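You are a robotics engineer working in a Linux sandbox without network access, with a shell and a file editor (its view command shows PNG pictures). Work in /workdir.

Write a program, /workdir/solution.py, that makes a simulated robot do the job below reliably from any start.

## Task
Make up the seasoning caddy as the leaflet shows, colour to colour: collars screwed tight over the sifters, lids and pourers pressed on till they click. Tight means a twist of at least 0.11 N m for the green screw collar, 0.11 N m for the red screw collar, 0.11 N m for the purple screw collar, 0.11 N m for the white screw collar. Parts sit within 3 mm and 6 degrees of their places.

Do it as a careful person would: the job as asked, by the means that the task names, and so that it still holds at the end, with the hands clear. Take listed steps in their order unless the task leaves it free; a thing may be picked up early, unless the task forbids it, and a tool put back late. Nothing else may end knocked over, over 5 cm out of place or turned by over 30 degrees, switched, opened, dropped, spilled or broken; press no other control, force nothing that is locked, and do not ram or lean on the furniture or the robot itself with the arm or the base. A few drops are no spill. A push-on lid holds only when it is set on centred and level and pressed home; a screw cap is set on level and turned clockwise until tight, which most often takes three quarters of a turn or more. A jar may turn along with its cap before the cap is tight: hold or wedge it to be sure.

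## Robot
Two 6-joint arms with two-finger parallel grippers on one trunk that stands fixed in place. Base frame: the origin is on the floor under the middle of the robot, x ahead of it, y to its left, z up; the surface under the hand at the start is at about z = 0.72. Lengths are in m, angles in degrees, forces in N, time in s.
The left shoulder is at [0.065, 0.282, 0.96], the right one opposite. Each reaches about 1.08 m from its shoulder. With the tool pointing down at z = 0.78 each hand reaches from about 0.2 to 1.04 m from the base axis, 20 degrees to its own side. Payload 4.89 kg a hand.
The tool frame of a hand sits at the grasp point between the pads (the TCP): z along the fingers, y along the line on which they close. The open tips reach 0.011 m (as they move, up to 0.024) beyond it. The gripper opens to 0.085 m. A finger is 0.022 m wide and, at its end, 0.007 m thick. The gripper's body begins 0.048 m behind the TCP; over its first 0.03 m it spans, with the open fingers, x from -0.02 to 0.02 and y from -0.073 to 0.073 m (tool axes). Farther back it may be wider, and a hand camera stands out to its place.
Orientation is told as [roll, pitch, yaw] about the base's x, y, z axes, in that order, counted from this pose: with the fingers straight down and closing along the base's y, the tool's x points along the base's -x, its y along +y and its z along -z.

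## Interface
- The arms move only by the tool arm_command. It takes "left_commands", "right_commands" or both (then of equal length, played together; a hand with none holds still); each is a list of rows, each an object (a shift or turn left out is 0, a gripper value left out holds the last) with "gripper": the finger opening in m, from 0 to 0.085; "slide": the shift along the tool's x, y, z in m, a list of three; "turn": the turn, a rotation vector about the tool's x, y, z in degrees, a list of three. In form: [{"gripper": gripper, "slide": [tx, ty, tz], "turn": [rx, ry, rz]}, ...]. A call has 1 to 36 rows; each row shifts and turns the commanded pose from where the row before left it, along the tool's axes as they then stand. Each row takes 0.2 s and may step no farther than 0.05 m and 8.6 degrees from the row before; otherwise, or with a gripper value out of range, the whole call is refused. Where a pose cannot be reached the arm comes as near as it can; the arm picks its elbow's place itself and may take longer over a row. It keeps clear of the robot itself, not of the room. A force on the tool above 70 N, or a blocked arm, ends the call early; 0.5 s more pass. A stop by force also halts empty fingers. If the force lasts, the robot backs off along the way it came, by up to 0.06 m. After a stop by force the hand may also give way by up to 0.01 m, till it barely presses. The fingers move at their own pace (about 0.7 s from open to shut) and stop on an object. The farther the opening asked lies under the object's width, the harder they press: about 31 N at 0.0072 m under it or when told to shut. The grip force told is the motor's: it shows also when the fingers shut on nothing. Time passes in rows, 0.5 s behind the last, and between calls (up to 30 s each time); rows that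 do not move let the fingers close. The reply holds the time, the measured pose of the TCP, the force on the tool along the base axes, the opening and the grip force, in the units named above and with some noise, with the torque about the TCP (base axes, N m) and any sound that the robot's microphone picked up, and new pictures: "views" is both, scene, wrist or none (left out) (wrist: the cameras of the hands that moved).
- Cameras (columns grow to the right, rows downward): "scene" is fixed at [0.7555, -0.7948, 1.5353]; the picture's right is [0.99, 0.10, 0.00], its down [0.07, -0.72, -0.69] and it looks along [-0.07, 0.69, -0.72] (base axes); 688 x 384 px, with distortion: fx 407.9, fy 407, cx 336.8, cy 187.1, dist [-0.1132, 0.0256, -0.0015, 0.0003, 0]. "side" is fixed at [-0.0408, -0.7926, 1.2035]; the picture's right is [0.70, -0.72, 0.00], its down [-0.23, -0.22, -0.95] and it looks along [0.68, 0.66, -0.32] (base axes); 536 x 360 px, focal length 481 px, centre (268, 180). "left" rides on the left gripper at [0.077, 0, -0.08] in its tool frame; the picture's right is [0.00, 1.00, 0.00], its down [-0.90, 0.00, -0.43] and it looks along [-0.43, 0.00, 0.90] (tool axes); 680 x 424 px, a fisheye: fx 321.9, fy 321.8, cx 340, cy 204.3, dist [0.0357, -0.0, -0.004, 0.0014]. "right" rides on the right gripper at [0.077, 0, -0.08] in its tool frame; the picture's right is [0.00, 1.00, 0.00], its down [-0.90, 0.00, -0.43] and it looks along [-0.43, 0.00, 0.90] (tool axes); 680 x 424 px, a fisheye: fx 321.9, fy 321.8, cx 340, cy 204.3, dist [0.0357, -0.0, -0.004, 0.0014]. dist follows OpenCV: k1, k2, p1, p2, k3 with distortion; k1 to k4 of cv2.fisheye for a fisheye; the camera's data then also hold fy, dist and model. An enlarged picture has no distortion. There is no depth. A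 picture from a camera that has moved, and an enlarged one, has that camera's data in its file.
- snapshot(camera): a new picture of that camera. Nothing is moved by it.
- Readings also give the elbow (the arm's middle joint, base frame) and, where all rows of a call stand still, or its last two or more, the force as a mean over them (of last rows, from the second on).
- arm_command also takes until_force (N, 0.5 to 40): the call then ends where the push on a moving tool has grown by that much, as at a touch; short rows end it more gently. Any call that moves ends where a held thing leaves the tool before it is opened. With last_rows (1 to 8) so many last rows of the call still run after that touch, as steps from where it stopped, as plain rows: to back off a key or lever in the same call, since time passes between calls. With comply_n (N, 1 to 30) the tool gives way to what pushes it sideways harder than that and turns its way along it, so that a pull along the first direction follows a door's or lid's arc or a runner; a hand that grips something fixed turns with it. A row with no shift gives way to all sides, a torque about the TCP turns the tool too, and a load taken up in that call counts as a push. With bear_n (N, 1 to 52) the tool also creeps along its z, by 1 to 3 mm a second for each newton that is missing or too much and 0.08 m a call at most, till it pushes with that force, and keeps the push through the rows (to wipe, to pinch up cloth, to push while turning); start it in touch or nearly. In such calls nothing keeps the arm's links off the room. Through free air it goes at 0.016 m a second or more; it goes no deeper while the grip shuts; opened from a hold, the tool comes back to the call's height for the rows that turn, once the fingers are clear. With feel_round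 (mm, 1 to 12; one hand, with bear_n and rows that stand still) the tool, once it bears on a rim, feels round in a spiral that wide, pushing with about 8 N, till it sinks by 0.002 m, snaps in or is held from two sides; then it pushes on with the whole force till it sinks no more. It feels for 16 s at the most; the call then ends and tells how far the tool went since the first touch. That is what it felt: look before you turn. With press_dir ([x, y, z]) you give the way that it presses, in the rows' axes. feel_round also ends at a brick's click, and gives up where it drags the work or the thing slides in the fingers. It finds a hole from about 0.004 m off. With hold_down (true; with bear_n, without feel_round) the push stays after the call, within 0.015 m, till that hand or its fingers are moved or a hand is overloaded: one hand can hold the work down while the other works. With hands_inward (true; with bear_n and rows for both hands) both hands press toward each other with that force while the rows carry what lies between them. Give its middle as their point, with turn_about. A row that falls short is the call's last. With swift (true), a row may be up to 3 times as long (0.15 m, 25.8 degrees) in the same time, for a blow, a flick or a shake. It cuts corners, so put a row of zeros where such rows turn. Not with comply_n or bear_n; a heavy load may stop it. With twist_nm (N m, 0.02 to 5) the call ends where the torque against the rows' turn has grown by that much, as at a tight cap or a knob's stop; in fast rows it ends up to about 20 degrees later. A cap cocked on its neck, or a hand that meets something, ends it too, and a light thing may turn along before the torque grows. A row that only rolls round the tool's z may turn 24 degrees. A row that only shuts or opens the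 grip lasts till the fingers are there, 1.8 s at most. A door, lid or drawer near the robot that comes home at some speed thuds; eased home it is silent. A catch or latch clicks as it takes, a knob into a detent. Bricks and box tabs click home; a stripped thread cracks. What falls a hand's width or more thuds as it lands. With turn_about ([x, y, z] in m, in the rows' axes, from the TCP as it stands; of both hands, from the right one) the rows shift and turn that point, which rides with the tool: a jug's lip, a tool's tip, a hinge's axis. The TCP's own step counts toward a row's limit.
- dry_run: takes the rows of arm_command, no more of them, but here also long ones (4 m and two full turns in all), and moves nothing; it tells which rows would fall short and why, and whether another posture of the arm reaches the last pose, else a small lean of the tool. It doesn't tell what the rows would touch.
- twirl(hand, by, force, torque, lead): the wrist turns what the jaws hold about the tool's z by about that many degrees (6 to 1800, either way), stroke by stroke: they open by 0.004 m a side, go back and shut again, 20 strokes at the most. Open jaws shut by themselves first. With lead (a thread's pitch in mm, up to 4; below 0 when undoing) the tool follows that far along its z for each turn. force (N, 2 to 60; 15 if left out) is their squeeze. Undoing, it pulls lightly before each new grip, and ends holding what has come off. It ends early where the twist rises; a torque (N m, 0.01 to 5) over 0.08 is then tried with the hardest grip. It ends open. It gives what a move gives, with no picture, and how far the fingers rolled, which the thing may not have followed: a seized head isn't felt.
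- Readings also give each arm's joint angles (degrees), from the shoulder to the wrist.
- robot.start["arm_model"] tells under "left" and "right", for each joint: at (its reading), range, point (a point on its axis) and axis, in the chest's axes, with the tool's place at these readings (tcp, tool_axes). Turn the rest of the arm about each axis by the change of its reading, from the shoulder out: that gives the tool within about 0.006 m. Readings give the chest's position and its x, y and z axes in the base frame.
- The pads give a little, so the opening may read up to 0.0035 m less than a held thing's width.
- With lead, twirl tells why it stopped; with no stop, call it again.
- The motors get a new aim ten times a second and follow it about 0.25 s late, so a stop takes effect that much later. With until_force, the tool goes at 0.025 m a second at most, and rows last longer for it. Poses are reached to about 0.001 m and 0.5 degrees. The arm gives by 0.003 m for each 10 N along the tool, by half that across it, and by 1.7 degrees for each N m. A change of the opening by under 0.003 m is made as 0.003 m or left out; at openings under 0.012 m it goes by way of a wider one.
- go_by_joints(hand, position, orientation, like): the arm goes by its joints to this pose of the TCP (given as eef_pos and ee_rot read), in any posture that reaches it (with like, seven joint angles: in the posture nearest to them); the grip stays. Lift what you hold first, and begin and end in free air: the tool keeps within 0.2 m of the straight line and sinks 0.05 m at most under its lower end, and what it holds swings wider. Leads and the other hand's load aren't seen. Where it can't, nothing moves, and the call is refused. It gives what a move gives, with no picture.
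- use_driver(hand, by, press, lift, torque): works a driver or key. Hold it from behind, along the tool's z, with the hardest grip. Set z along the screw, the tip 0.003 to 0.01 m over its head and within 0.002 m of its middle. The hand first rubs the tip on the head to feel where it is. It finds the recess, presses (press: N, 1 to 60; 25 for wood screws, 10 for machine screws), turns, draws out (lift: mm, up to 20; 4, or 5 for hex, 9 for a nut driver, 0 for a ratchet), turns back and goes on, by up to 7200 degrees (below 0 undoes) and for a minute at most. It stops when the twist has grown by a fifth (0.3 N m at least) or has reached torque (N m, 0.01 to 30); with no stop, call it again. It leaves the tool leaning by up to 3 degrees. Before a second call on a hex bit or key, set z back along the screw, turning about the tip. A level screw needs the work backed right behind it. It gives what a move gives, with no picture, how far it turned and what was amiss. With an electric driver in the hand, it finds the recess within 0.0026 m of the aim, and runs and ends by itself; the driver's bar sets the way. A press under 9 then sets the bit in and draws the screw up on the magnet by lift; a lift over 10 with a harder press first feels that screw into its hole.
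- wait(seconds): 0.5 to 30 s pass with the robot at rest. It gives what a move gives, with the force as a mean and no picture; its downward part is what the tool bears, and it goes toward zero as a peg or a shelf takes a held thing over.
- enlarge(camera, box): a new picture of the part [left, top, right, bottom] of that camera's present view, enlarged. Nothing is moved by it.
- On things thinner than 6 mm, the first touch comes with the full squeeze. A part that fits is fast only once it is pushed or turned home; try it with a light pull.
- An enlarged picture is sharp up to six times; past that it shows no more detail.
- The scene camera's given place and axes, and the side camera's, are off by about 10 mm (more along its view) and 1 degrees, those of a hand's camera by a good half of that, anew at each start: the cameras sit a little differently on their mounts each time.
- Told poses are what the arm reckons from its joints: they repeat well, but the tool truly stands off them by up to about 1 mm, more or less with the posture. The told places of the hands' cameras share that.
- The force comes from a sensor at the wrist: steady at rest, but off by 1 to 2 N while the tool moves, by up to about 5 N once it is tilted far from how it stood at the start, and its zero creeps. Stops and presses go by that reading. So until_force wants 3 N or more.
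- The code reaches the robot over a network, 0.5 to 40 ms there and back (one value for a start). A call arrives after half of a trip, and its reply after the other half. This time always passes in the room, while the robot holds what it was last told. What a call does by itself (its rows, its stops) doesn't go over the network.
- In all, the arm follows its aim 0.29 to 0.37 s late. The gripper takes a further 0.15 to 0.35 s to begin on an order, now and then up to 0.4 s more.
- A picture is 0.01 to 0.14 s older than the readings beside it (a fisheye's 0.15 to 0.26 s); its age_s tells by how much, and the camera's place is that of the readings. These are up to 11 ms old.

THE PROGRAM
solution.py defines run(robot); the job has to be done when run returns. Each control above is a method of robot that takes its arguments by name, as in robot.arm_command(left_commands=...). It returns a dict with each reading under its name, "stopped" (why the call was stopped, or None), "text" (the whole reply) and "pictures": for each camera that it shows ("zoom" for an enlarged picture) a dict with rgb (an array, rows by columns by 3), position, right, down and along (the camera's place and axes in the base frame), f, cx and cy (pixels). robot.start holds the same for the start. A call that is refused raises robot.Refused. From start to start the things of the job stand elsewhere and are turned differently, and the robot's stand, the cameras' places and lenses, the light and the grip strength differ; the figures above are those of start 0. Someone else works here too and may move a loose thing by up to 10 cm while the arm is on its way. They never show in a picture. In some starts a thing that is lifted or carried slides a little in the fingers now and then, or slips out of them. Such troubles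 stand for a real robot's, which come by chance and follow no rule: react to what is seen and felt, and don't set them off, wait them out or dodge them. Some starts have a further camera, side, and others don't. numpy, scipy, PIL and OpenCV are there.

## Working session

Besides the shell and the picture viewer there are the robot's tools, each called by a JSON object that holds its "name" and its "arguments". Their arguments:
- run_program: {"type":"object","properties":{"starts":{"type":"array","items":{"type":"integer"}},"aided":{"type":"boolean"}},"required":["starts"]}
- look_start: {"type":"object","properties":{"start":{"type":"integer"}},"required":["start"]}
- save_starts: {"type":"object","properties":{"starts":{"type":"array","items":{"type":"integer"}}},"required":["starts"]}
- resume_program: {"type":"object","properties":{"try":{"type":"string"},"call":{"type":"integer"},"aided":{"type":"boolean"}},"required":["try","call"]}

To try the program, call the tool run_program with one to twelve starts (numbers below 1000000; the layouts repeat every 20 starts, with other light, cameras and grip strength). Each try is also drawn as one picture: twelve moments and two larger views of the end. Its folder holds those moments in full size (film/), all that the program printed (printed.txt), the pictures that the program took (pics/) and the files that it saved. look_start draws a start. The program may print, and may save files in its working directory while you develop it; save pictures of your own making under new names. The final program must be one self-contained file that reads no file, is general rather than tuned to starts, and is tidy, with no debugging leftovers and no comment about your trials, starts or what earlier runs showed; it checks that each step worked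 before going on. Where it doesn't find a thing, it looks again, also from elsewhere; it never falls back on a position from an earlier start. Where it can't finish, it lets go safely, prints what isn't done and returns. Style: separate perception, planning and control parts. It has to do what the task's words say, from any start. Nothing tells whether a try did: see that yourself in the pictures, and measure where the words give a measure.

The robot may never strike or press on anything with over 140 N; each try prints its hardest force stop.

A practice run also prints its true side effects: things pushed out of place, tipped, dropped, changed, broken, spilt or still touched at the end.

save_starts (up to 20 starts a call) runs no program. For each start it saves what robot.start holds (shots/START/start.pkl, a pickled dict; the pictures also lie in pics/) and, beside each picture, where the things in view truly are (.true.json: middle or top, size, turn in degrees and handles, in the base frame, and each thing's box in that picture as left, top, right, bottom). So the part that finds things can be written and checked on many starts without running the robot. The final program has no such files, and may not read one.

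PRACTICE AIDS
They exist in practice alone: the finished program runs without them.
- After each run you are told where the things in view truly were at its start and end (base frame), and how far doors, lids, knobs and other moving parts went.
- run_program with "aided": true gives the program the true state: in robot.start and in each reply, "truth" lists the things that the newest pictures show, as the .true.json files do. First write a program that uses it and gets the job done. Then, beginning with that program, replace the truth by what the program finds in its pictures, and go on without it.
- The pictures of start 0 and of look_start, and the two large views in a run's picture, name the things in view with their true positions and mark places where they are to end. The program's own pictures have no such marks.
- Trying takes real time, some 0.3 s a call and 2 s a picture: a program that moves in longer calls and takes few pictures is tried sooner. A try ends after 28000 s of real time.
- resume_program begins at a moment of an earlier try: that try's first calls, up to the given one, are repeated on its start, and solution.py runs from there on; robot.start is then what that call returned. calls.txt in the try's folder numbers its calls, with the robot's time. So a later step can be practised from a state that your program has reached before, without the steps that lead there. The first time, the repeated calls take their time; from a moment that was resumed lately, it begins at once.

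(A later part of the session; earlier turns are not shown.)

```bash
cd /workdir; cat src/50_plan.py
```

```text
# ======================================================================================================================
# Planning: reach, clearance, grasps and paths
# ======================================================================================================================

POINTING_DOWN = np.diag([-1.0, 1.0, -1.0])
CARRY_HEIGHT = TABLE + 0.145  # above the tallest loose part, wherever that may have been put
LOW_CARRY_HEIGHT = TABLE + 0.04  # above the small parts, so that a slip does little harm
LOW_CARRY_BERTH = 0.05  # from tall things
CADDY_BERTH = 0.15  # from where the caddy was last seen, on the way to it with a part
FINGER_GAP = 0.004  # between an open finger and the part
TIP_HEIGHTS = {"jar": 0.040, "cruet": 0.062, "sifter": 0.0065, "collar": 0.003, "lid": 0.0028, "pourer": 0.004}
LYING_GRIPS = {"jar": 0.035, "cruet": 0.055, "collar": 0.0125, "lid": 0.0113, "pourer": 0.013}  # from the foot
ROLLING_LEANS = np.radians((55, -35))  # a quarter turn apart; both keep the hand and its camera off the table


def hand_pose(position, yaw, pitch=0.0):
    """The tool pointing down, leant by pitch about its closing axis, then turned by yaw."""
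    return Pose(np.asarray(position, float), turn("z", yaw) @ turn("y", pitch) @ POINTING_DOWN)


class Kinematics:
    """One arm's joint chain, built from the robot's own model."""

    def __init__(self, model, chest):
        used = [i for i, axis in enumerate(model["axis"]) if np.linalg.norm(axis) > 0.5]
        self.axes = unit(np.array(model["axis"])[used] @ chest.R.T)
        self.points = chest.to_world(np.array(model["point"])[used])
        self.home = np.radians(model["at"])[used]
        self.limits = np.radians(model["range"])[used].T
        tool_axes = Rotation.from_matrix(np.array(model["tool_axes"]).T).as_matrix()
        self.tool = chest @ Pose(np.array(model["tcp"]), tool_axes)
        self.base = self.points[0]
        self.home_bearing = self.bearing(self.tool.p)

    def bearing(self, point):
        return np.arctan2(point[1] - self.base[1], point[0] - self.base[0])

    def forward(self, joints):
        """The tool's pose, and a point on each joint's axis with that axis."""
        turns = Rotation.from_rotvec(self.axes * (joints - self.home)[:, None]).as_matrix()
        frame, points, axes = Pose(np.zeros(3)), [], []
        for R, point, axis in zip(turns, self.points, self.axes):
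            points.append(frame.to_world(point))
            axes.append(frame.R @ axis)
            frame = frame @ Pose(point - R @ point, R)
        return frame @ self.tool, np.array(points), np.array(axes)

    def solve(self, pose, spare):
        """Joint angles that put the tool at the pose in the arm's usual posture, or None.

        They keep off the ends of their ranges: well with a spare of 1, not at all with 0.
        """
        joints = self.home.copy()
        swing = self.bearing(pose.p) - self.home_bearing
        joints[0] += swing * self.axes[0, 2]
        joints[-1] += wrap(pose.yaw - self.tool.yaw - swing) * np.sign(self.axes[-1, 2])
        for _ in range(25):
            tool, points, axes = self.forward(joints)
            error = np.concatenate([pose.p - tool.p, 0.3 * Rotation.from_matrix(pose.R @ tool.R.T).as_rotvec()])
            if np.linalg.norm(error) < 3e-4:
                joints[-1] = wrap(joints[-1])
                low, high = self.limits + spare * np.radians([[10, 8, 18, 10, 10, 8], [-10, -8, -8, -10, -10, -8]])
                inside = (joints > low).all() and (joints < high).all()
                return joints if inside and np.sin(joints[4]) * np.sin(self.home[4]) > 0.3 + 0.1 * spare else None
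            slopes = np.vstack([np.cross(axes, tool.p - points).T, 0.3 * axes.T])
            step = slopes.T @ np.linalg.solve(slopes @ slopes.T + 1e-4 * np.eye(6), error)
            joints += step * min(1.0, 0.4 / abs(step).max())
        return None

    def wrist_yaw(self, pose):
        """The tool's yaw, counted so that going from one such yaw to another keeps the last joint in its range."""
        reach = np.linalg.norm((pose.p - self.base)[:2])
        offset = self.axes[1] @ (self.tool.p - self.base)
        middle = self.bearing(pose.p) - np.arcsin(np.clip(offset / reach, -1, 1))
        return middle + wrap(pose.yaw - middle)

    def link_points(self, joints):
        """Points along the middle of the forearm and the wrist."""
        points = self.forward(joints)[1]
        return np.concatenate([np.linspace(points[i], points[i + 1], 6) for i in (2, 3, 4)])


def hand_points(opening):
    """Points all over the hand's surface, in the tool frame."""
    clouds = []
    for index, (low, high) in enumerate(hand_boxes(opening)):
        spacing = 0.006 if index < 4 else 0.014
        counts = np.ceil((high - low) / spacing).astype(int) + 1
        cells = np.array(list(itertools.product(*map(range, counts))))
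        clouds.append(low + (high - low) * cells[((cells == 0) | (cells == counts - 1)).any(1)] / (counts - 1))
    return np.concatenate(clouds)


class Scene:
    """What is known to be where: the caddy with the parts seated in it, the loose parts and the leaflet."""

    def __init__(self, caddy, leaflet):
        self.caddy, self.leaflet = caddy, leaflet
        self.loose = []
        self.seated = {}  # (kind, colour of the pocket) -> pose in the caddy's frame
        self.doubted = []
        self.spots = []
        self.unhandy = []  # places from which a part had to be shifted before it could be worked on
        self.span = (-LEAFLET_HALF_WIDTH, LEAFLET_HALF_WIDTH)  # how far to either side of the leaflet parts were seen

    def seated_thing(self, kind, colour):
        return Thing(kind, colour if kind != "sifter" else "grey", self.caddy @ self.seated[kind, colour])

    def seated_things(self):
        return [self.seated_thing(*place) for place in self.seated]

    def place_of(self, kind, colour):
        """Where a part is to end."""
        if kind not in BASE_OF:
            return pocket_pose(self.caddy, colour)
        return self.seated_thing(BASE_OF[kind], colour).pose.shifted(UP * SEAT_HEIGHTS[kind])

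    def take_in(self, found):
        """Adds newly seen loose parts. Each replaces what was thought to lie at its place, unless that is far surer."""
        for thing in found:
            rivals = [other for other in self.loose if level_gap(thing.middle, other.middle) < 0.03]
            if all(str(other) == str(thing) or other.score < thing.score + 0.3 for other in rivals):
                self.loose = [thing] + [other for other in self.loose if other not in rivals]
        asides = [*self.span, *(self.leaflet.to_local(thing.middle)[1] for thing in found)]
        self.span = min(asides), max(asides)

    def seat(self, kind, colour, pose):
        """Notes a part as standing level in its place, at this pose as seen from above."""
        seat = Pose.flat(*pose.p[:2], self.place_of(kind, colour).p[2], pose.yaw)
        self.seated[kind, colour] = self.caddy.inverse() @ seat

    def loosen(self, kind, colour):
        """Counts a part that may sit badly in its place as a loose one that rests there."""
        thing = self.seated_thing(kind, colour)
        self.loose.append(Thing(kind, thing.colour, thing.pose.shifted(UP * THREAD_TRAVEL * (kind == "collar")), 2.0))
        del self.seated[kind, colour]

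    def write_off(self, thing):
        """Drops a part that a close look did not bear out, and doubts whatever is seen in its place later."""
        self.loose = [other for other in self.loose if other is not thing]
        self.doubted.append(thing)

    def likeliest(self, kind, colour):
        """The loose part that is most surely of this kind and fits this colour, or None."""
        def sureness(thing):
            doubts = sum(other.kind == kind and np.linalg.norm(other.middle - thing.middle) < 0.02
                         for other in self.doubted)
            return thing.score - 0.3 * doubts - np.maximum(np.linalg.norm(thing.middle - self.caddy.p) - 0.3, 0)

        fitting = [thing for thing in self.loose if thing.kind == kind and thing.colour in (colour, "grey")]
        return max(fitting, key=sureness, default=None)

    def mark_spots(self, plan, bareness):
        """Notes where parts can be put down: where some lie now, and on bare table within the span that they cover."""
        sure = np.array([thing.middle for thing in self.loose if thing.score > 0.9] + [self.caddy.p])
        span = self.leaflet.to_local(sure)[:, :2]
        places = np.dstack([plan.x, plan.y, np.full_like(plan.x, TABLE)])[::8, ::8][bareness[::8, ::8] > 0.035]
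        places = np.concatenate([places, sure[:-1]])
        local = self.leaflet.to_local(places)[:, :2]
        self.spots = list(places[((local > span.min(0) + 0.02) & (local < span.max(0) - 0.02)).all(1), :2])

    def in_front_of(self, thing, eye):
        """The other loose parts that lie between the eye and this one, as seen from above."""
        reach = level_gap(thing.middle, eye)
        return [other for other in self.loose
                if other is not thing and max(level_gap(other.middle, end) for end in (eye, thing.middle)) < reach]

    def ruled_out(self, point):
        """Whether no loose part can lie there."""
        depth, aside, _ = self.leaflet.to_local(point)
        return (depth > LEAFLET_DEPTH or (depth > 0 and abs(aside) < LEAFLET_HALF_WIDTH)
                or (abs(self.caddy.to_local(point)[:2]) < np.add(CADDY_HALF, 0.005)).all())

    def prisms(self, things):
        """Upright obstacles as (pose, half sizes of the core, radius round the core, top)."""
        prisms = [(self.caddy, CADDY_HALF, 0.0, TABLE + CADDY_HEIGHT)]
        for thing in things:
            shape, pose = thing.shape, thing.pose
            top = thing.middle[2] + shape.height - thing.length / 2
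            if thing.attitude == LYING:
                flat = Pose.flat(*thing.middle[:2], yaw=thing.heading)
                prisms.append((flat, (thing.length / 2, shape.radius), 0.0, TABLE + 2 * shape.radius))
                if thing.kind == "pourer":
                    prisms.append((flat.nudged((0.024, 0, 0, 0, 0, 0)), (0.012, 0), 0.004, TABLE + 0.018))
            elif shape.square:
                prisms += [(pose, (0.02, 0.02), 0.004, top - 0.014), (pose, (0, 0), shape.contours[1][2] + 0.002, top)]
            elif thing.kind == "pourer":
                prisms += [(pose, (0, 0), shape.radius, pose.p[2] + POURER_CAP), (pose, (0, 0), 0.004, top)]
            else:
                prisms.append((pose, (0, 0), shape.radius, top))
        return prisms

    def clearance(self, points, target=None):
        """The least distance from the points to anything but the table and the parts that stand at the target point.

        What stands to the sides of the job's things is not known, so the table is taken to rise there like a bank.
        """
        things = [thing for thing in self.loose + self.seated_things()
                  if target is None or level_gap(thing.middle, target) > 0.01]
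        depth, aside, height = self.leaflet.to_local(points).T
        face = height * np.sin(LEAFLET_LEAN) - depth * np.cos(LEAFLET_LEAN)
        card = np.max([face, -depth, abs(aside) - LEAFLET_HALF_WIDTH, height - LEAFLET_HEIGHT], axis=0)
        bank = np.minimum(np.maximum(self.span[0] - aside, aside - self.span[1]) - 0.045, 0.25)
        least = min(card.min() - 0.003, LEAFLET_DEPTH - depth.max(), (height - bank).min())
        low, high = points.min(0), points.max(0)
        for pose, half, radius, top in self.prisms(things):
            away = np.maximum(low - pose.p, pose.p - high)[:2].max() - np.hypot(*half) - radius
            if max(away, low[2] - top) < least:
                beyond = abs(pose.to_local(points)[:, :2]) - half
                sideways = np.linalg.norm(np.maximum(beyond, 0), axis=1) + np.minimum(beyond.max(1), 0) - radius
                least = min(least, np.maximum(sideways, points[:, 2] - top).min())
        return least

    def off_caddy(self, points):
        """How far points are from the caddy, as seen from above."""
        return np.linalg.norm(np.maximum(abs(self.caddy.to_local(points)[..., :2]) - CADDY_HALF, 0), axis=-1)

    def off_bottles(self, point):
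        """How far a point is from the nearest loose jar or cruet, as seen from above."""
        return min((level_gap(point, thing.middle) - thing.shape.radius for thing in self.loose if thing.shape.square),
                   default=1.0)

    def room_for(self, chain, poses, body, target=None, spare=1.0):
        """The least clearance of the body's points and the arm's links over the tool poses; -1 if out of reach."""
        least = 1.0
        for pose in poses:
            joints = chain.solve(pose, spare)
            if joints is None:
                return -1.0
            links = self.clearance(chain.link_points(joints), target) - 0.06
            least = min(least, links, self.clearance(pose.to_world(body), target))
        return least


def roomiest(scene, chain, poses, body, target, twist=0.0):
    """These tool poses, each come to from above, as far as there is room: most room first, then the wrist nearest to
    this twist from straight."""
    ranked = []
    for pose in poses:
        lowest = pose.to_world(body)[:, 2].min()
        stops = [pose.shifted(UP * rise) for rise in (max(CARRY_HEIGHT + 0.01 - lowest, 0.07), 0.06, 0.025, 0)]
        room = scene.room_for(chain, stops, body, target) if lowest > TABLE + 0.001 else 0
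        if room > 0.002:
            ranked.append((min(room, 0.012) - 0.0012 * abs(wrap(pose.yaw - chain.bearing(pose.p) - twist)), pose))
    return [pose for _, pose in sorted(ranked, key=lambda entry: -entry[0])]


def free_spots(scene, chains):
    """Places at which to put a part down, well within the reach of these arms: most room first, and well spread."""
    def merit(spot):
        room = scene.clearance(np.array([[*spot, TABLE + 0.005]]))
        strain = sum(max(abs(np.linalg.norm(spot - chain.base[:2]) - 0.55) - 0.12, 0) for chain in chains)
        strain += max(np.linalg.norm(spot - scene.caddy.p[:2]) - 0.27, 0)
        failures = sum(level_gap(spot, place) < 0.04 for place in scene.unhandy)
        return min(room, 0.1) - 0.5 * strain - 0.03 * failures if room > 0.045 else -np.inf

    chosen = []
    for value, spot in sorted(((merit(spot), spot) for spot in scene.spots), key=lambda entry: -entry[0]):
        if value > -np.inf and all(np.linalg.norm(spot - other) > 0.05 for other in chosen):
            chosen.append(spot)
    return chosen[:12]


def grip_width(thing):
    """Where a part that rests like this is taken: an overturned sifter by its plug, all else at its widest."""
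    return 2 * (SIFTER_PLUG if (thing.kind, thing.attitude) == ("sifter", OVERTURNED) else thing.shape.radius)


def clear_opening(thing):
    return 2 * (thing.shape.radius + FINGER_GAP)


def open_hand(thing):
    """Points over the hand as it is opened to go round a part."""
    return hand_points(clear_opening(thing))


def fitting_turns(thing):
    """The turns about its own axis that leave a part as good as before."""
    return np.radians(np.arange(0, 360, 90 if thing.shape.square else 15))


def grasp_at(thing, tips, yaw, lean):
    """The tool pose that has the ends of the fingers at this point once they have closed on the part."""
    tool = hand_pose(tips, yaw, lean)
    return tool.shifted(-fingertip(grip_width(thing)) * tool.R[:, 2])


def standing_grasps(thing, lean):
    """Tool poses that take an upright or overturned part by its sides, leant by this much about the closing axis."""
    height = TIP_HEIGHTS[thing.kind] + 0.009 * abs(np.sin(lean)) - thing.length / 2
    return [grasp_at(thing, thing.middle + turn("z", yaw) @ (-0.007 * np.sin(2 * lean), 0, height), yaw, lean)
            for yaw in thing.pose.yaw + fitting_turns(thing)]


def lying_grasp(thing, about, lean):
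    """The tool pose that takes a lying part across its axis, turned from its heading and leant by these angles."""
    depth = min(thing.shape.radius - 0.0035 - 0.011 * abs(np.sin(lean)), 0.0066)
    tips = thing.pose.to_world(UP * LYING_GRIPS[thing.kind]) - UP * depth
    return grasp_at(thing, tips, thing.heading + about, lean)


def rolling_grasps(thing):
    """Grasps, each list with its lean, from which a quarter turn of the hand brings a part nearer to upright."""
    if thing.attitude == LYING:
        return [([lying_grasp(thing, np.pi * (lean < 0), lean)], lean) for lean in ROLLING_LEANS]
    return [(standing_grasps(thing, lean), lean) for lean in ROLLING_LEANS]


def ways_to_bring(thing):
    """Groups of ways to move a part that cannot be taken upright from straight above, best first.

    A way is a list of grasps and how far the hand is to pitch before it puts the part down. A part that is not upright
    is rolled over by a quarter turn; where there is no room for that, it is first laid elsewhere.
    """
    if thing.attitude == LYING:
        shifts = [([lying_grasp(thing, about, lean) for about in (0, np.pi) for lean in np.radians(leans)], 0.0)
                  for leans in ((0,), (20, -20), (40, -35))]
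    else:
        shifts = [(standing_grasps(thing, lean), 0.0) for lean in np.radians((0, 15, -15, 30, -30, 42))]
    rolls = [(grasps, -np.sign(lean) * np.pi / 2) for grasps, lean in rolling_grasps(thing)]
    half = len(shifts) // 2
    return [rolls * (thing.attitude != UPRIGHT), shifts[:half], shifts[half:]]


def glide(chain, start, end):
    """A function from 0..1 to the poses between two, with the wrist turning the way that its range allows."""
    yaws = chain.wrist_yaw(start), chain.wrist_yaw(end)
    leans = [turn("z", -yaw) @ pose.R for yaw, pose in zip(yaws, (start, end))]
    change = Rotation.from_matrix(leans[0].T @ leans[1]).as_rotvec()

    def between(share):
        lean = leans[0] @ Rotation.from_rotvec(share * change).as_matrix()
        return Pose(start.p + share * (end.p - start.p), turn("z", yaws[0] + share * (yaws[1] - yaws[0])) @ lean)

    return between, np.linalg.norm(end.p - start.p), abs(yaws[1] - yaws[0]) + np.linalg.norm(change)


def sampled(chain, corners, shift, angle):
    """Poses along the path through the corners, no farther apart than the shift and the angle."""
    poses = corners[:1]
    for start, end in zip(corners, corners[1:]):
        between, length, turned = glide(chain, start, end)
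        poses += map(between, np.linspace(0, 1, int(max(length / shift, turned / angle)) + 2)[1:])
    return poses


def plain_routes(scene, chain, first, last):
    """Ways across between two poses: straight, bowed away from the trunk, and drawn back from the leaflet."""
    drawn_back = [pose.shifted((min(0, scene.leaflet.p[0] - 0.09 - pose.p[0]), 0, 0)) for pose in (first, last)]
    bow = glide(chain, first, last)[0](0.5)
    bow = bow.shifted((max(0, chain.base[0] + 0.45 - bow.p[0]), 0, 0))
    return [[first, last], [first, bow, last], [first, *drawn_back, last]]


def routes_round_caddy(scene, chain, first, last):
    """The ways by the caddy's corners that keep a load off the open pockets better than the straight one does."""
    def cost(points):
        track = np.concatenate([np.linspace(a, b, 30) for a, b in zip(points, points[1:])])
        return np.linalg.norm(np.diff(track, axis=0), axis=1) @ (1 + 8 * (scene.off_caddy(track[1:]) < 0.025))

    x, y = np.add(CADDY_HALF, 0.04)
    corners = scene.caddy.to_world([(x, y, 0), (x, -y, 0), (-x, -y, 0), (-x, y, 0)])
    corners[:, 2] = max(first.p[2], last.p[2])
    ways = [[first.p, *corners[(start + step * np.arange(count)) % 4], last.p]
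            for start in range(4) for step, count in ((1, 1), (1, 2), (-1, 2))]
    between = glide(chain, first, last)[0]
    routes = []
    for points in sorted((way for way in ways if cost(way) < cost([first.p, last.p]) - 0.1), key=cost)[:4]:
        lengths = np.cumsum(np.linalg.norm(np.diff(points, axis=0), axis=1))
        shares = lengths / lengths[-1]
        routes.append([first] + [Pose(point, between(share).R) for point, share in zip(points[1:], shares)])
    return routes


def begun_low(scene, chain, route, body, height, berth):
    """The route with its beginning brought down to this height, for as long as it stays this far from the caddy and
    nothing tall is near."""
    def lowered(pose):
        return pose.shifted(UP * (height - pose.p[2]))

    def safe(pose):
        return (scene.off_caddy(pose.p) > berth and scene.off_bottles(pose.p) > LOW_CARRY_BERTH
                and scene.room_for(chain, [lowered(pose)], body, spare=0.4) > 0.008)

    if not safe(route[0]):
        return route
    for count in range(1, len(route)):
        leg = sampled(chain, route[count - 1:count + 1], 0.02, 0.2)
        reached = list(itertools.takewhile(safe, leg))
        if len(reached) < len(leg):
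            return [*map(lowered, route[:count] + reached[-1:]), *reached[-1:], *route[count:]]
    return [*map(lowered, route)]


def plan_path(scene, chain, start, end, body, loaded=False):
    """Poses that lead up, across and down to the end pose, no higher than it takes to clear everything; or None."""
    sag = max(pose.p[2] - pose.to_world(body)[:, 2].min() for pose in (start, end))
    most, best = -0.003, None
    for height in CARRY_HEIGHT + sag + np.arange(0, 0.16, 0.03):
        first, last = (pose.shifted(UP * max(0, height - pose.p[2])) for pose in (start, end))
        needed = np.clip(scene.room_for(chain, [first, last], body, spare=0.4) - 0.002, 0.004, 0.02)
        routes = routes_round_caddy(scene, chain, first, last) if loaded else []
        for route in routes + plain_routes(scene, chain, first, last):
            surplus = scene.room_for(chain, sampled(chain, route, 0.025, 0.25), body, spare=0.4) - needed
            if surplus > most:
                most, best = surplus, route
            if most >= 0:
                break
        if most >= 0:
            break
    low = LOW_CARRY_HEIGHT + sag
    berth = LOW_CARRY_BERTH if scene.off_caddy(end.p) else CADDY_BERTH
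    if best and loaded and start.p[2] < low:
        best = begun_low(scene, chain, best, body, low, berth)
    if best and loaded and end.p[2] < low + 0.02 < best[-1].p[2]:
        best = begun_low(scene, chain, best[::-1], body, low, berth)[::-1]
    return best and best + [end]
```

```bash
cd /workdir; cat src/60_arm.py src/65_cell.py src/70_look.py
```

```text
# ======================================================================================================================
# Control: one arm with its hand and camera
# ======================================================================================================================

ROW_SHIFT, ROW_TURN, ROWS_PER_CALL = 0.047, np.radians(8.2), 36
FULL_OPENING = 0.085
HOVER = 0.055  # over a part: clear of it, and near enough for a good look


class Setback(Exception):
    """A step did not work out, and may be tried again."""


class Missing(Setback):
    def __init__(self, thing):
        super().__init__(f"the {thing} is not where it was")
        self.thing = thing


class BadHold(Setback):
    """The part has to be put down and taken afresh."""


class CaddyMoved(Setback):
    """The caddy has to be looked for."""


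class Stuck(Exception):
    """The job cannot go on."""


def rows_through(poses):
    steps = [a.inverse() @ b for a, b in zip(poses, poses[1:])]
    return [{"slide": step.p.tolist(), "turn": Rotation.from_matrix(step.R).as_rotvec(degrees=True).tolist()}
            for step in steps]


def pose_gap(a, b):
    """The distance and the angle between two poses."""
    return np.linalg.norm(a.p - b.p), Rotation.from_matrix(a.R.T @ b.R).magnitude()


class Arm:
    def __init__(self, robot, hand, readings):
        self.robot, self.hand, self.readings = robot, hand, readings
        chest = Pose(np.array(readings["chest position"]), np.array(readings["chest axes"]).T)
        self.chain = Kinematics(readings["arm_model"][hand], chest)
        self.lens = readings["pictures"][hand]
        self.aim = self.pose  # the commanded pose, from which the rows of a call count
        self.mount_error = None
        self.heard = ""  # the sounds of its calls since this was last emptied
        self.held = None  # the part in the fingers, with its pose in the tool frame
        self.held_width = 0.0

    def reading(self, name):
        return np.array(self.readings[f"{self.hand}_{name}"])

    @property
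    def pose(self):
        R = Rotation.from_euler("xyz", self.reading("ee_rot"), degrees=True).as_matrix()
        return Pose(self.reading("eef_pos"), R @ POINTING_DOWN)

    @property
    def opening(self):
        return float(self.reading("gripper_width"))

    @property
    def twist(self):
        """How far the wrist is turned from straight."""
        return self.pose.yaw - self.chain.bearing(self.pose.p)

    def load(self):
        """A list with the held part at its place in the world, or an empty one."""
        return [self.held.at(self.pose @ self.held.pose)] if self.held else []

    def gripping(self):
        """Whether the fingers still have the held part between them."""
        return self.opening > self.held_width - 0.0055

    def body(self):
        """Points over the hand and what it holds, in the tool frame."""
        return np.concatenate([hand_points(self.opening)] + ([self.held.outline()] if self.held else []))

    def ask(self, name, **arguments):
        try:
            return getattr(self.robot, name)(**arguments)
        except self.robot.Refused as refusal:
            raise Setback(f"the robot refused a call: {refusal}") from refusal

    def call(self, name, **arguments):
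        """A call that moves the arm; its readings and sounds are kept."""
        reply = self.ask(name, **arguments)
        self.readings.update(reply)
        self.heard += " ".join(line for line in reply["text"].splitlines() if line.startswith("heard"))
        return reply

    def send(self, rows, **options):
        reply = self.call("arm_command", **{self.hand + "_commands": rows}, **options)
        if reply["stopped"]:
            self.aim = self.pose
        return reply

    def can_follow(self, corners):
        """Whether the robot finds the path within reach and clear of itself."""
        rows = rows_through(sampled(self.chain, [self.aim] + corners, 0.15, 0.6))
        return "fall short" not in self.ask("dry_run", **{self.hand + "_commands": rows})["text"]

    def move(self, target, pace=1.0, corrections=1):
        """Goes straight to the pose through free air, easing in and out, and checks that it got there."""
        between, length, angle = glide(self.chain, self.aim, target)
        if length < 0.0001 and angle < np.radians(0.1):
            return
        shares = np.linspace(0, 1, int(1.5 * max(length / ROW_SHIFT, angle / ROW_TURN) / pace) + 2)
        rows = rows_through([between(share ** 2 * (3 - 2 * share)) for share in shares]) + [{}]
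        for first in range(0, len(rows), ROWS_PER_CALL):
            stopped = self.send(rows[first:first + ROWS_PER_CALL])["stopped"]
            if stopped:
                raise Setback(f"the {self.hand} arm was stopped: {stopped}")
        distance, angle = pose_gap(self.pose, target)
        self.aim = target.shifted(0.3 * (self.pose.p - target.p))
        if distance > 0.002 or angle > np.radians(0.4):
            self.aim = self.pose
        if distance > 0.003 or angle > np.radians(2):
            if not corrections:
                raise Setback(f"the {self.hand} arm fell short by {distance * 1000:.0f} mm")
            self.move(target, pace, corrections - 1)

    def rise(self, height):
        """Goes straight up, unless the tool is that high already."""
        if height > self.pose.p[2] + 0.001:
            self.move(self.aim.shifted(UP * (height - self.aim.p[2])), pace=0.6)

    def feel_toward(self, target, force, row=0.004):
        """Goes slowly to the pose, but ends at a touch. Returns whether something was touched."""
        between, length, _ = glide(self.chain, self.aim, target)
        poses = [between(share) for share in np.linspace(0, 1, min(int(length / row), ROWS_PER_CALL - 2) + 2)]
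        self.aim = target
        return bool(self.send(rows_through(poses) + [{}], until_force=force)["stopped"])

    def twirl(self, degrees, torque):
        """Screws what is between the fingers by that much at most. Returns whether the twist rose to the torque."""
        reply = self.call("twirl", hand=self.hand, by=degrees, force=20, torque=torque,
                          lead=float(np.sign(degrees)) * THREAD_PITCH * 1000)
        self.aim = self.pose
        return "rose to the torque" in reply["text"]

    def set_opening(self, opening):
        self.send([{"gripper": float(np.clip(opening, 0, FULL_OPENING))}, {}])

    def close_on(self, thing):
        """Grips a part, which has to stop the fingers at its width."""
        self.held_width = grip_width(thing)
        self.set_opening(self.held_width - 0.009)
        if not self.gripping() or self.opening > self.held_width + 0.002:
            self.set_opening(clear_opening(thing))
            raise Missing(thing)
        grip = self.pose.inverse() @ thing.pose
        self.held = thing.at(grip.shifted((0, -grip.p[1], 0)))

    def release(self):
        """Opens the fingers just clear of the held part, and returns that as it stands in the world."""
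        part, = self.load()
        self.set_opening(clear_opening(part))
        self.held = None
        return part

    def rise_over(self, thing):
        self.rise(thing.outline()[:, 2].max() + HOVER)

    def picture(self, box):
        reply = self.ask("enlarge", camera=self.hand, box=box)
        view = View(reply["pictures"]["zoom"], self.hand, self.pose, self.opening)
        return view if self.mount_error is None else view.calibrated(self.mount_error)

    def look(self, points):
        """An enlarged picture that takes in the points, as far as the camera can see them."""
        local = (self.pose @ CAMERA_IN_TOOL).to_local(points).reshape(-1, 1, 3)
        local[..., 2] = np.maximum(local[..., 2], 0.01)
        lens = self.lens
        matrix = np.array([[lens["f"], 0, lens["cx"]], [0, lens["fy"], lens["cy"]], [0, 0, 1]])
        pixels = cv2.fisheye.projectPoints(local, np.zeros(3), np.zeros(3), matrix, lens["dist"])[0][:, 0]
        size = np.array(lens["rgb"].shape[1::-1])
        low, high = pixels.min(0).clip(0, size), pixels.max(0).clip(0, size)
        half = np.clip((high - low).max() / 2 + 22, 60, size.min() / 2)
        middle = np.clip((low + high) / 2, half, size - half)
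        return self.picture([int(value) for value in (*(middle - half), *(middle + half))])

    def look_below(self):
        """A wide picture of the table straight under the camera."""
        height, width = self.lens["rgb"].shape[:2]
        return self.picture([int(0.23 * width), 0, int(0.77 * width), int(0.54 * height)])


# ======================================================================================================================
# Control: both arms in the scene
# ======================================================================================================================

SURVEY_HEIGHT = TABLE + 0.36
PARKING = {"right": (0.42, -0.60), "left": (0.38, 0.64)}


class Cell:
    """The two arms and the scene that they share. One arm works at a time while the other waits at its side."""

    def __init__(self, robot):
        readings = dict(robot.start)
        self.arms = [Arm(robot, hand, readings) for hand in PARKING]
        self.scene = None
        self.done = set()  # the places, as (kind, colour), whose parts have been fastened and checked
        self.twist = 0.0  # the turn of the wrist to prefer, so that a new attempt comes from another side

    @property
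    def worker(self):
        """The arm that assembles; the other one only brings parts within its reach."""
        return self.arms[0]

    def park(self, arm):
        spot = hand_pose((*PARKING[arm.hand], SURVEY_HEIGHT), 0)
        if pose_gap(arm.pose, spot)[0] > 0.01:
            self.follow(arm, spot)

    def make_way_for(self, arm):
        for other in self.arms:
            if other is not arm:
                self.park(other)

    def follow(self, arm, target):
        if self.scene is None:
            arm.rise(target.p[2])
            arm.move(target)
            return
        path = arm.held and plan_path(self.scene, arm.chain, arm.pose, target, arm.body(), loaded=True)
        if not (path and arm.can_follow(path)):
            path = plan_path(self.scene, arm.chain, arm.pose, target, arm.body())
        if path is None:
            raise Setback(f"no clear way for the {arm.hand} arm")
        for pose in path:
            arm.move(pose, pace=0.7 if arm.held else 1.0)

    def travel(self, arm, target):
        self.make_way_for(arm)
        self.follow(arm, target)

    def choose(self, arm, poses, body, target=None):
        """The best of the tool poses that the arm has room and reach for, or None."""
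        for pose in roomiest(self.scene, arm.chain, poses, body, target, self.twist)[:8]:
            self.make_way_for(arm)
            path = plan_path(self.scene, arm.chain, arm.pose, pose, body)
            if path and arm.can_follow(path):
                return pose
        return None


# ======================================================================================================================
# The job: looking
# ======================================================================================================================

SURVEY_ROWS = (0.42, 0.59, 0.76)
SURVEY_COLUMNS = {"right": (-0.5, -0.3, -0.1), "left": (0.28, 0.09)}
SURVEY_SHIFTS = ((0.03, 0.08), (-0.04, -0.07))


def tour(cell, shift):
    """Pictures of the whole table from high up; each arm takes those of its side, the worker last."""
    views = []
    for arm in cell.arms[::-1]:
        for index, y in enumerate(SURVEY_COLUMNS[arm.hand]):
            for x in SURVEY_ROWS[::(-1) ** index]:
                spot = hand_pose((x + shift[0], y + shift[1], SURVEY_HEIGHT), 0)
                if cell.scene is None or cell.scene.room_for(arm.chain, [spot], arm.body()) > 0.02:
                    cell.travel(arm, spot)
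                    views.append(arm.look_below())
    return views


def caddy_views(cell, arm, caddy, swing):
    """Pictures of the whole caddy with the hand turned either way, and with it shifted to either side."""
    cell.make_way_for(arm)
    views = []
    for twist, aside in ((-swing, 0), (0, -0.11), (0, 0.11), (swing, 0)):
        yaw = arm.chain.bearing(caddy.p) + twist
        outward = caddy.p + turn("z", yaw) @ (-0.04, aside, 0) - arm.chain.base
        outward *= min(1.0, 0.78 / np.hypot(*outward[:2]))
        arm.move(hand_pose((*(arm.chain.base + outward)[:2], TABLE + 0.31), yaw))
        views.append(arm.look(caddy_edges().placed(caddy).points))
    return views


def calibrate_from_afar(cell, arm, caddy):
    """Learns how the arm's camera sits on its mount. Returns the views used and the caddy's pose as they show it."""
    for swing in np.radians((85, 70, 100)):
        views = caddy_views(cell, arm, caddy, swing)
        error, fitted, quality = exact_mount(views, *rough_mount(views, caddy))
        if quality > 0.7:
            arm.mount_error = error
            return views, fitted
        caddy = search_caddy(views[-2:])[0]
    raise Setback(f"the {arm.hand} camera does not show the caddy clearly")


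def calibrate_from_near(cell, far_views):
    """Refines the mount of the worker's camera with views of the empty caddy from as near as it will see the parts."""
    arm, scene = cell.worker, cell.scene
    for least in (0.85, 0.75, 0.65):
        views = []
        for yaw in arm.chain.bearing(scene.caddy.p) + np.radians((150, 75, 0, -75, -150)):
            spot = hand_pose(scene.caddy.p + UP * 0.1, yaw)
            if scene.room_for(arm.chain, [spot], arm.body()) > 0.015:
                cell.travel(arm, spot)
                views.append(arm.look(caddy_edges().placed(scene.caddy).points))
        error, caddy, quality = exact_mount(far_views + views, arm.mount_error, scene.caddy)
        if quality > least:
            arm.mount_error, scene.caddy = error, caddy
            return
        find_caddy(cell)
        far_views, scene.caddy = calibrate_from_afar(cell, arm, scene.caddy)


def learn_scene(cell, views):
    """Finds the caddy in views of the whole table, calibrates both cameras on it, and finds the leaflet and parts."""
    caddy, _ = search_caddy(views)
    cell.arms.sort(key=lambda arm: np.linalg.norm(arm.chain.base - caddy.p))
    far_views, caddy = calibrate_from_afar(cell, cell.worker, caddy)
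    calibrate_from_afar(cell, cell.arms[1], caddy)
    errors = {arm.hand: arm.mount_error for arm in cell.arms}
    views = [view.calibrated(errors[view.hand]) for view in views]
    leaflet, quality = find_leaflet(views, caddy)
    if quality < 0.3:
        raise Setback("the leaflet, which the arms have to keep clear of, is not to be seen")
    cell.scene = Scene(caddy, leaflet)
    cell.scene.take_in(detect(views, WORK_AREA, AS_LAID_OUT, cell.scene.ruled_out))
    cell.scene.mark_spots(*bare_table(views, WORK_AREA))
    calibrate_from_near(cell, far_views)


def first_survey(cell):
    for shift in ((0, 0), *SURVEY_SHIFTS):
        try:
            learn_scene(cell, tour(cell, shift))
            return
        except Setback as trouble:
            print(f"Looking again: {trouble}.")
    raise Stuck("the pictures do not show where things stand")


def survey_again(cell, shift, kind):
    cell.scene.take_in(detect(tour(cell, shift), WORK_AREA, after_a_fall(kind), cell.scene.ruled_out))


def views_round(cell, point):
    """Pictures of the table round a point from a few places above it."""
    arm = min(cell.arms, key=lambda arm: max(np.hypot(*(point - arm.chain.base)[:2]), 0.75))
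    body = arm.body()
    views = []
    for angle in np.radians((0, 120, 240)):
        eye = point[:2] + 0.07 * turn("z", angle)[:2, 0]
        yaw = arm.chain.bearing(eye)
        outward = turn("z", yaw)[:2, 0]
        wanted = np.hypot(*(eye - arm.chain.base[:2])) + CAMERA_IN_TOOL.p[0]
        for reach in np.clip(wanted, 0.42, 0.82) - np.arange(0, 0.25, 0.04):
            spot = hand_pose((*(arm.chain.base[:2] + reach * outward), TABLE + 0.27), yaw)
            if cell.scene.room_for(arm.chain, [spot], body) > 0.02:
                cell.travel(arm, spot)
                views.append(arm.look_below().without(arm.load()))
                break
    return views


def look_round(cell, thing):
    """Takes anew what lies near the place where a part last was."""
    views = views_round(cell, thing.middle)
    if views:
        cell.scene.take_in(detect(views, around(thing.middle, 0.17), after_a_fall(thing.kind), cell.scene.ruled_out))


def find(cell, kind, colour):
    """The loose part for this place; the whole table is looked over again if none is known."""
    for shift in SURVEY_SHIFTS:
        if cell.scene.likeliest(kind, colour) is None:
            survey_again(cell, shift, kind)
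    thing = cell.scene.likeliest(kind, colour)
    if thing is None:
        raise Stuck(f"no {kind} for the {colour} place is to be seen")
    return thing


def find_caddy(cell):
    """Looks for the caddy in the neighbourhood of where it was."""
    scene = cell.scene
    views = views_round(cell, scene.caddy.p)
    yaws = scene.caddy.yaw + np.radians(np.arange(-60, 61, 4))
    rough, _ = match_caddy(views, around(scene.caddy.p, 0.3), yaws, 0.004)
    rough, _ = match_caddy(views, around(rough.p, 0.19), rough.yaw + np.radians(np.arange(-4, 5)), 0.002)
    hiding = [Thing(kind, colour, rough @ pose) for (kind, colour), pose in scene.seated.items()]
    caddy, quality = fit_caddy([view.without(hiding) for view in views], rough)
    if quality > 0.6:
        scene.caddy = caddy


def track_caddy(scene, arm):
    """Takes the caddy's pose anew from where the hand is."""
    view = arm.look(caddy_edges().placed(scene.caddy).points)
    hiding = scene.seated_things() + scene.loose + arm.load()
    caddy, quality = fit_caddy([view.without(hiding)], scene.caddy)
    if quality < 0.6:
        raise CaddyMoved("the caddy is not where it was")
    scene.caddy = caddy


def confirm(scene, arm, thing):
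    """Takes a loose part's pose anew from where the hand is."""
    view = arm.look(thing.outline())
    view = view.without(scene.in_front_of(thing, view.camera.p))
    fitted = fit_on_table(thing, [view], (0.003, 0.002, 0.0015, 0.001, 0.001),
                          ring_of_starts(0.004) + ring_of_starts(0.009))
    if fitted.score < least_fit(thing, view) or not looks_like(fitted, view):
        raise Missing(thing)
    thing.pose = fitted.pose


def seen_in_hand(arm):
    """Takes anew how the held part sits in the fingers. Returns whether the picture shows that."""
    part = arm.held
    if not arm.gripping():
        raise Setback(f"the {part} is not in the fingers")
    placed, = arm.load()
    view = arm.look(placed.outline())
    pose, quality = fit_in_hand(part, view)
    seen = quality > least_fit(placed, view)
    if seen:
        part.pose = pose
    return seen


def check_hold(arm):
    if not seen_in_hand(arm):
        raise BadHold(f"the {arm.held} has shifted in the fingers")


def measure_seated(scene, arm, kind, colour):
    """Takes anew where in the caddy a seated part stands, by its top. Returns whether it is seen there."""
    thing = scene.seated_thing(kind, colour)
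    top = thing.pose.to_world(contour_edges(False, thing.length, thing.shape.radius).points)
    view = arm.look(top).without(arm.load())
    fitted = fit_seated(thing, view, above=-1 if kind in ("lid", "pourer") else thing.length - 0.007)
    seen = fitted.score > least_fit(thing, view) and bool(arm.held or looks_like(fitted, view) or kind != "sifter")
    if seen:
        scene.seat(kind, colour, fitted.pose)
    return seen


def jar_skew(scene, arm, colour):
    """How far a seated jar is turned from square in its pocket, by its label; None if that is not seen."""
    jar = scene.seated_thing("jar", colour)
    hiding = [scene.seated_thing(*key) for key in scene.seated if key != ("jar", colour) and key[1] == colour]
    fitted = fit_seated(jar, arm.look(jar.outline()).without(hiding), above=CADDY_HEIGHT - POCKET_FLOOR)
    return wrap(fitted.pose.yaw - scene.caddy.yaw, np.pi / 2) if fitted.score > 0.4 else None
```

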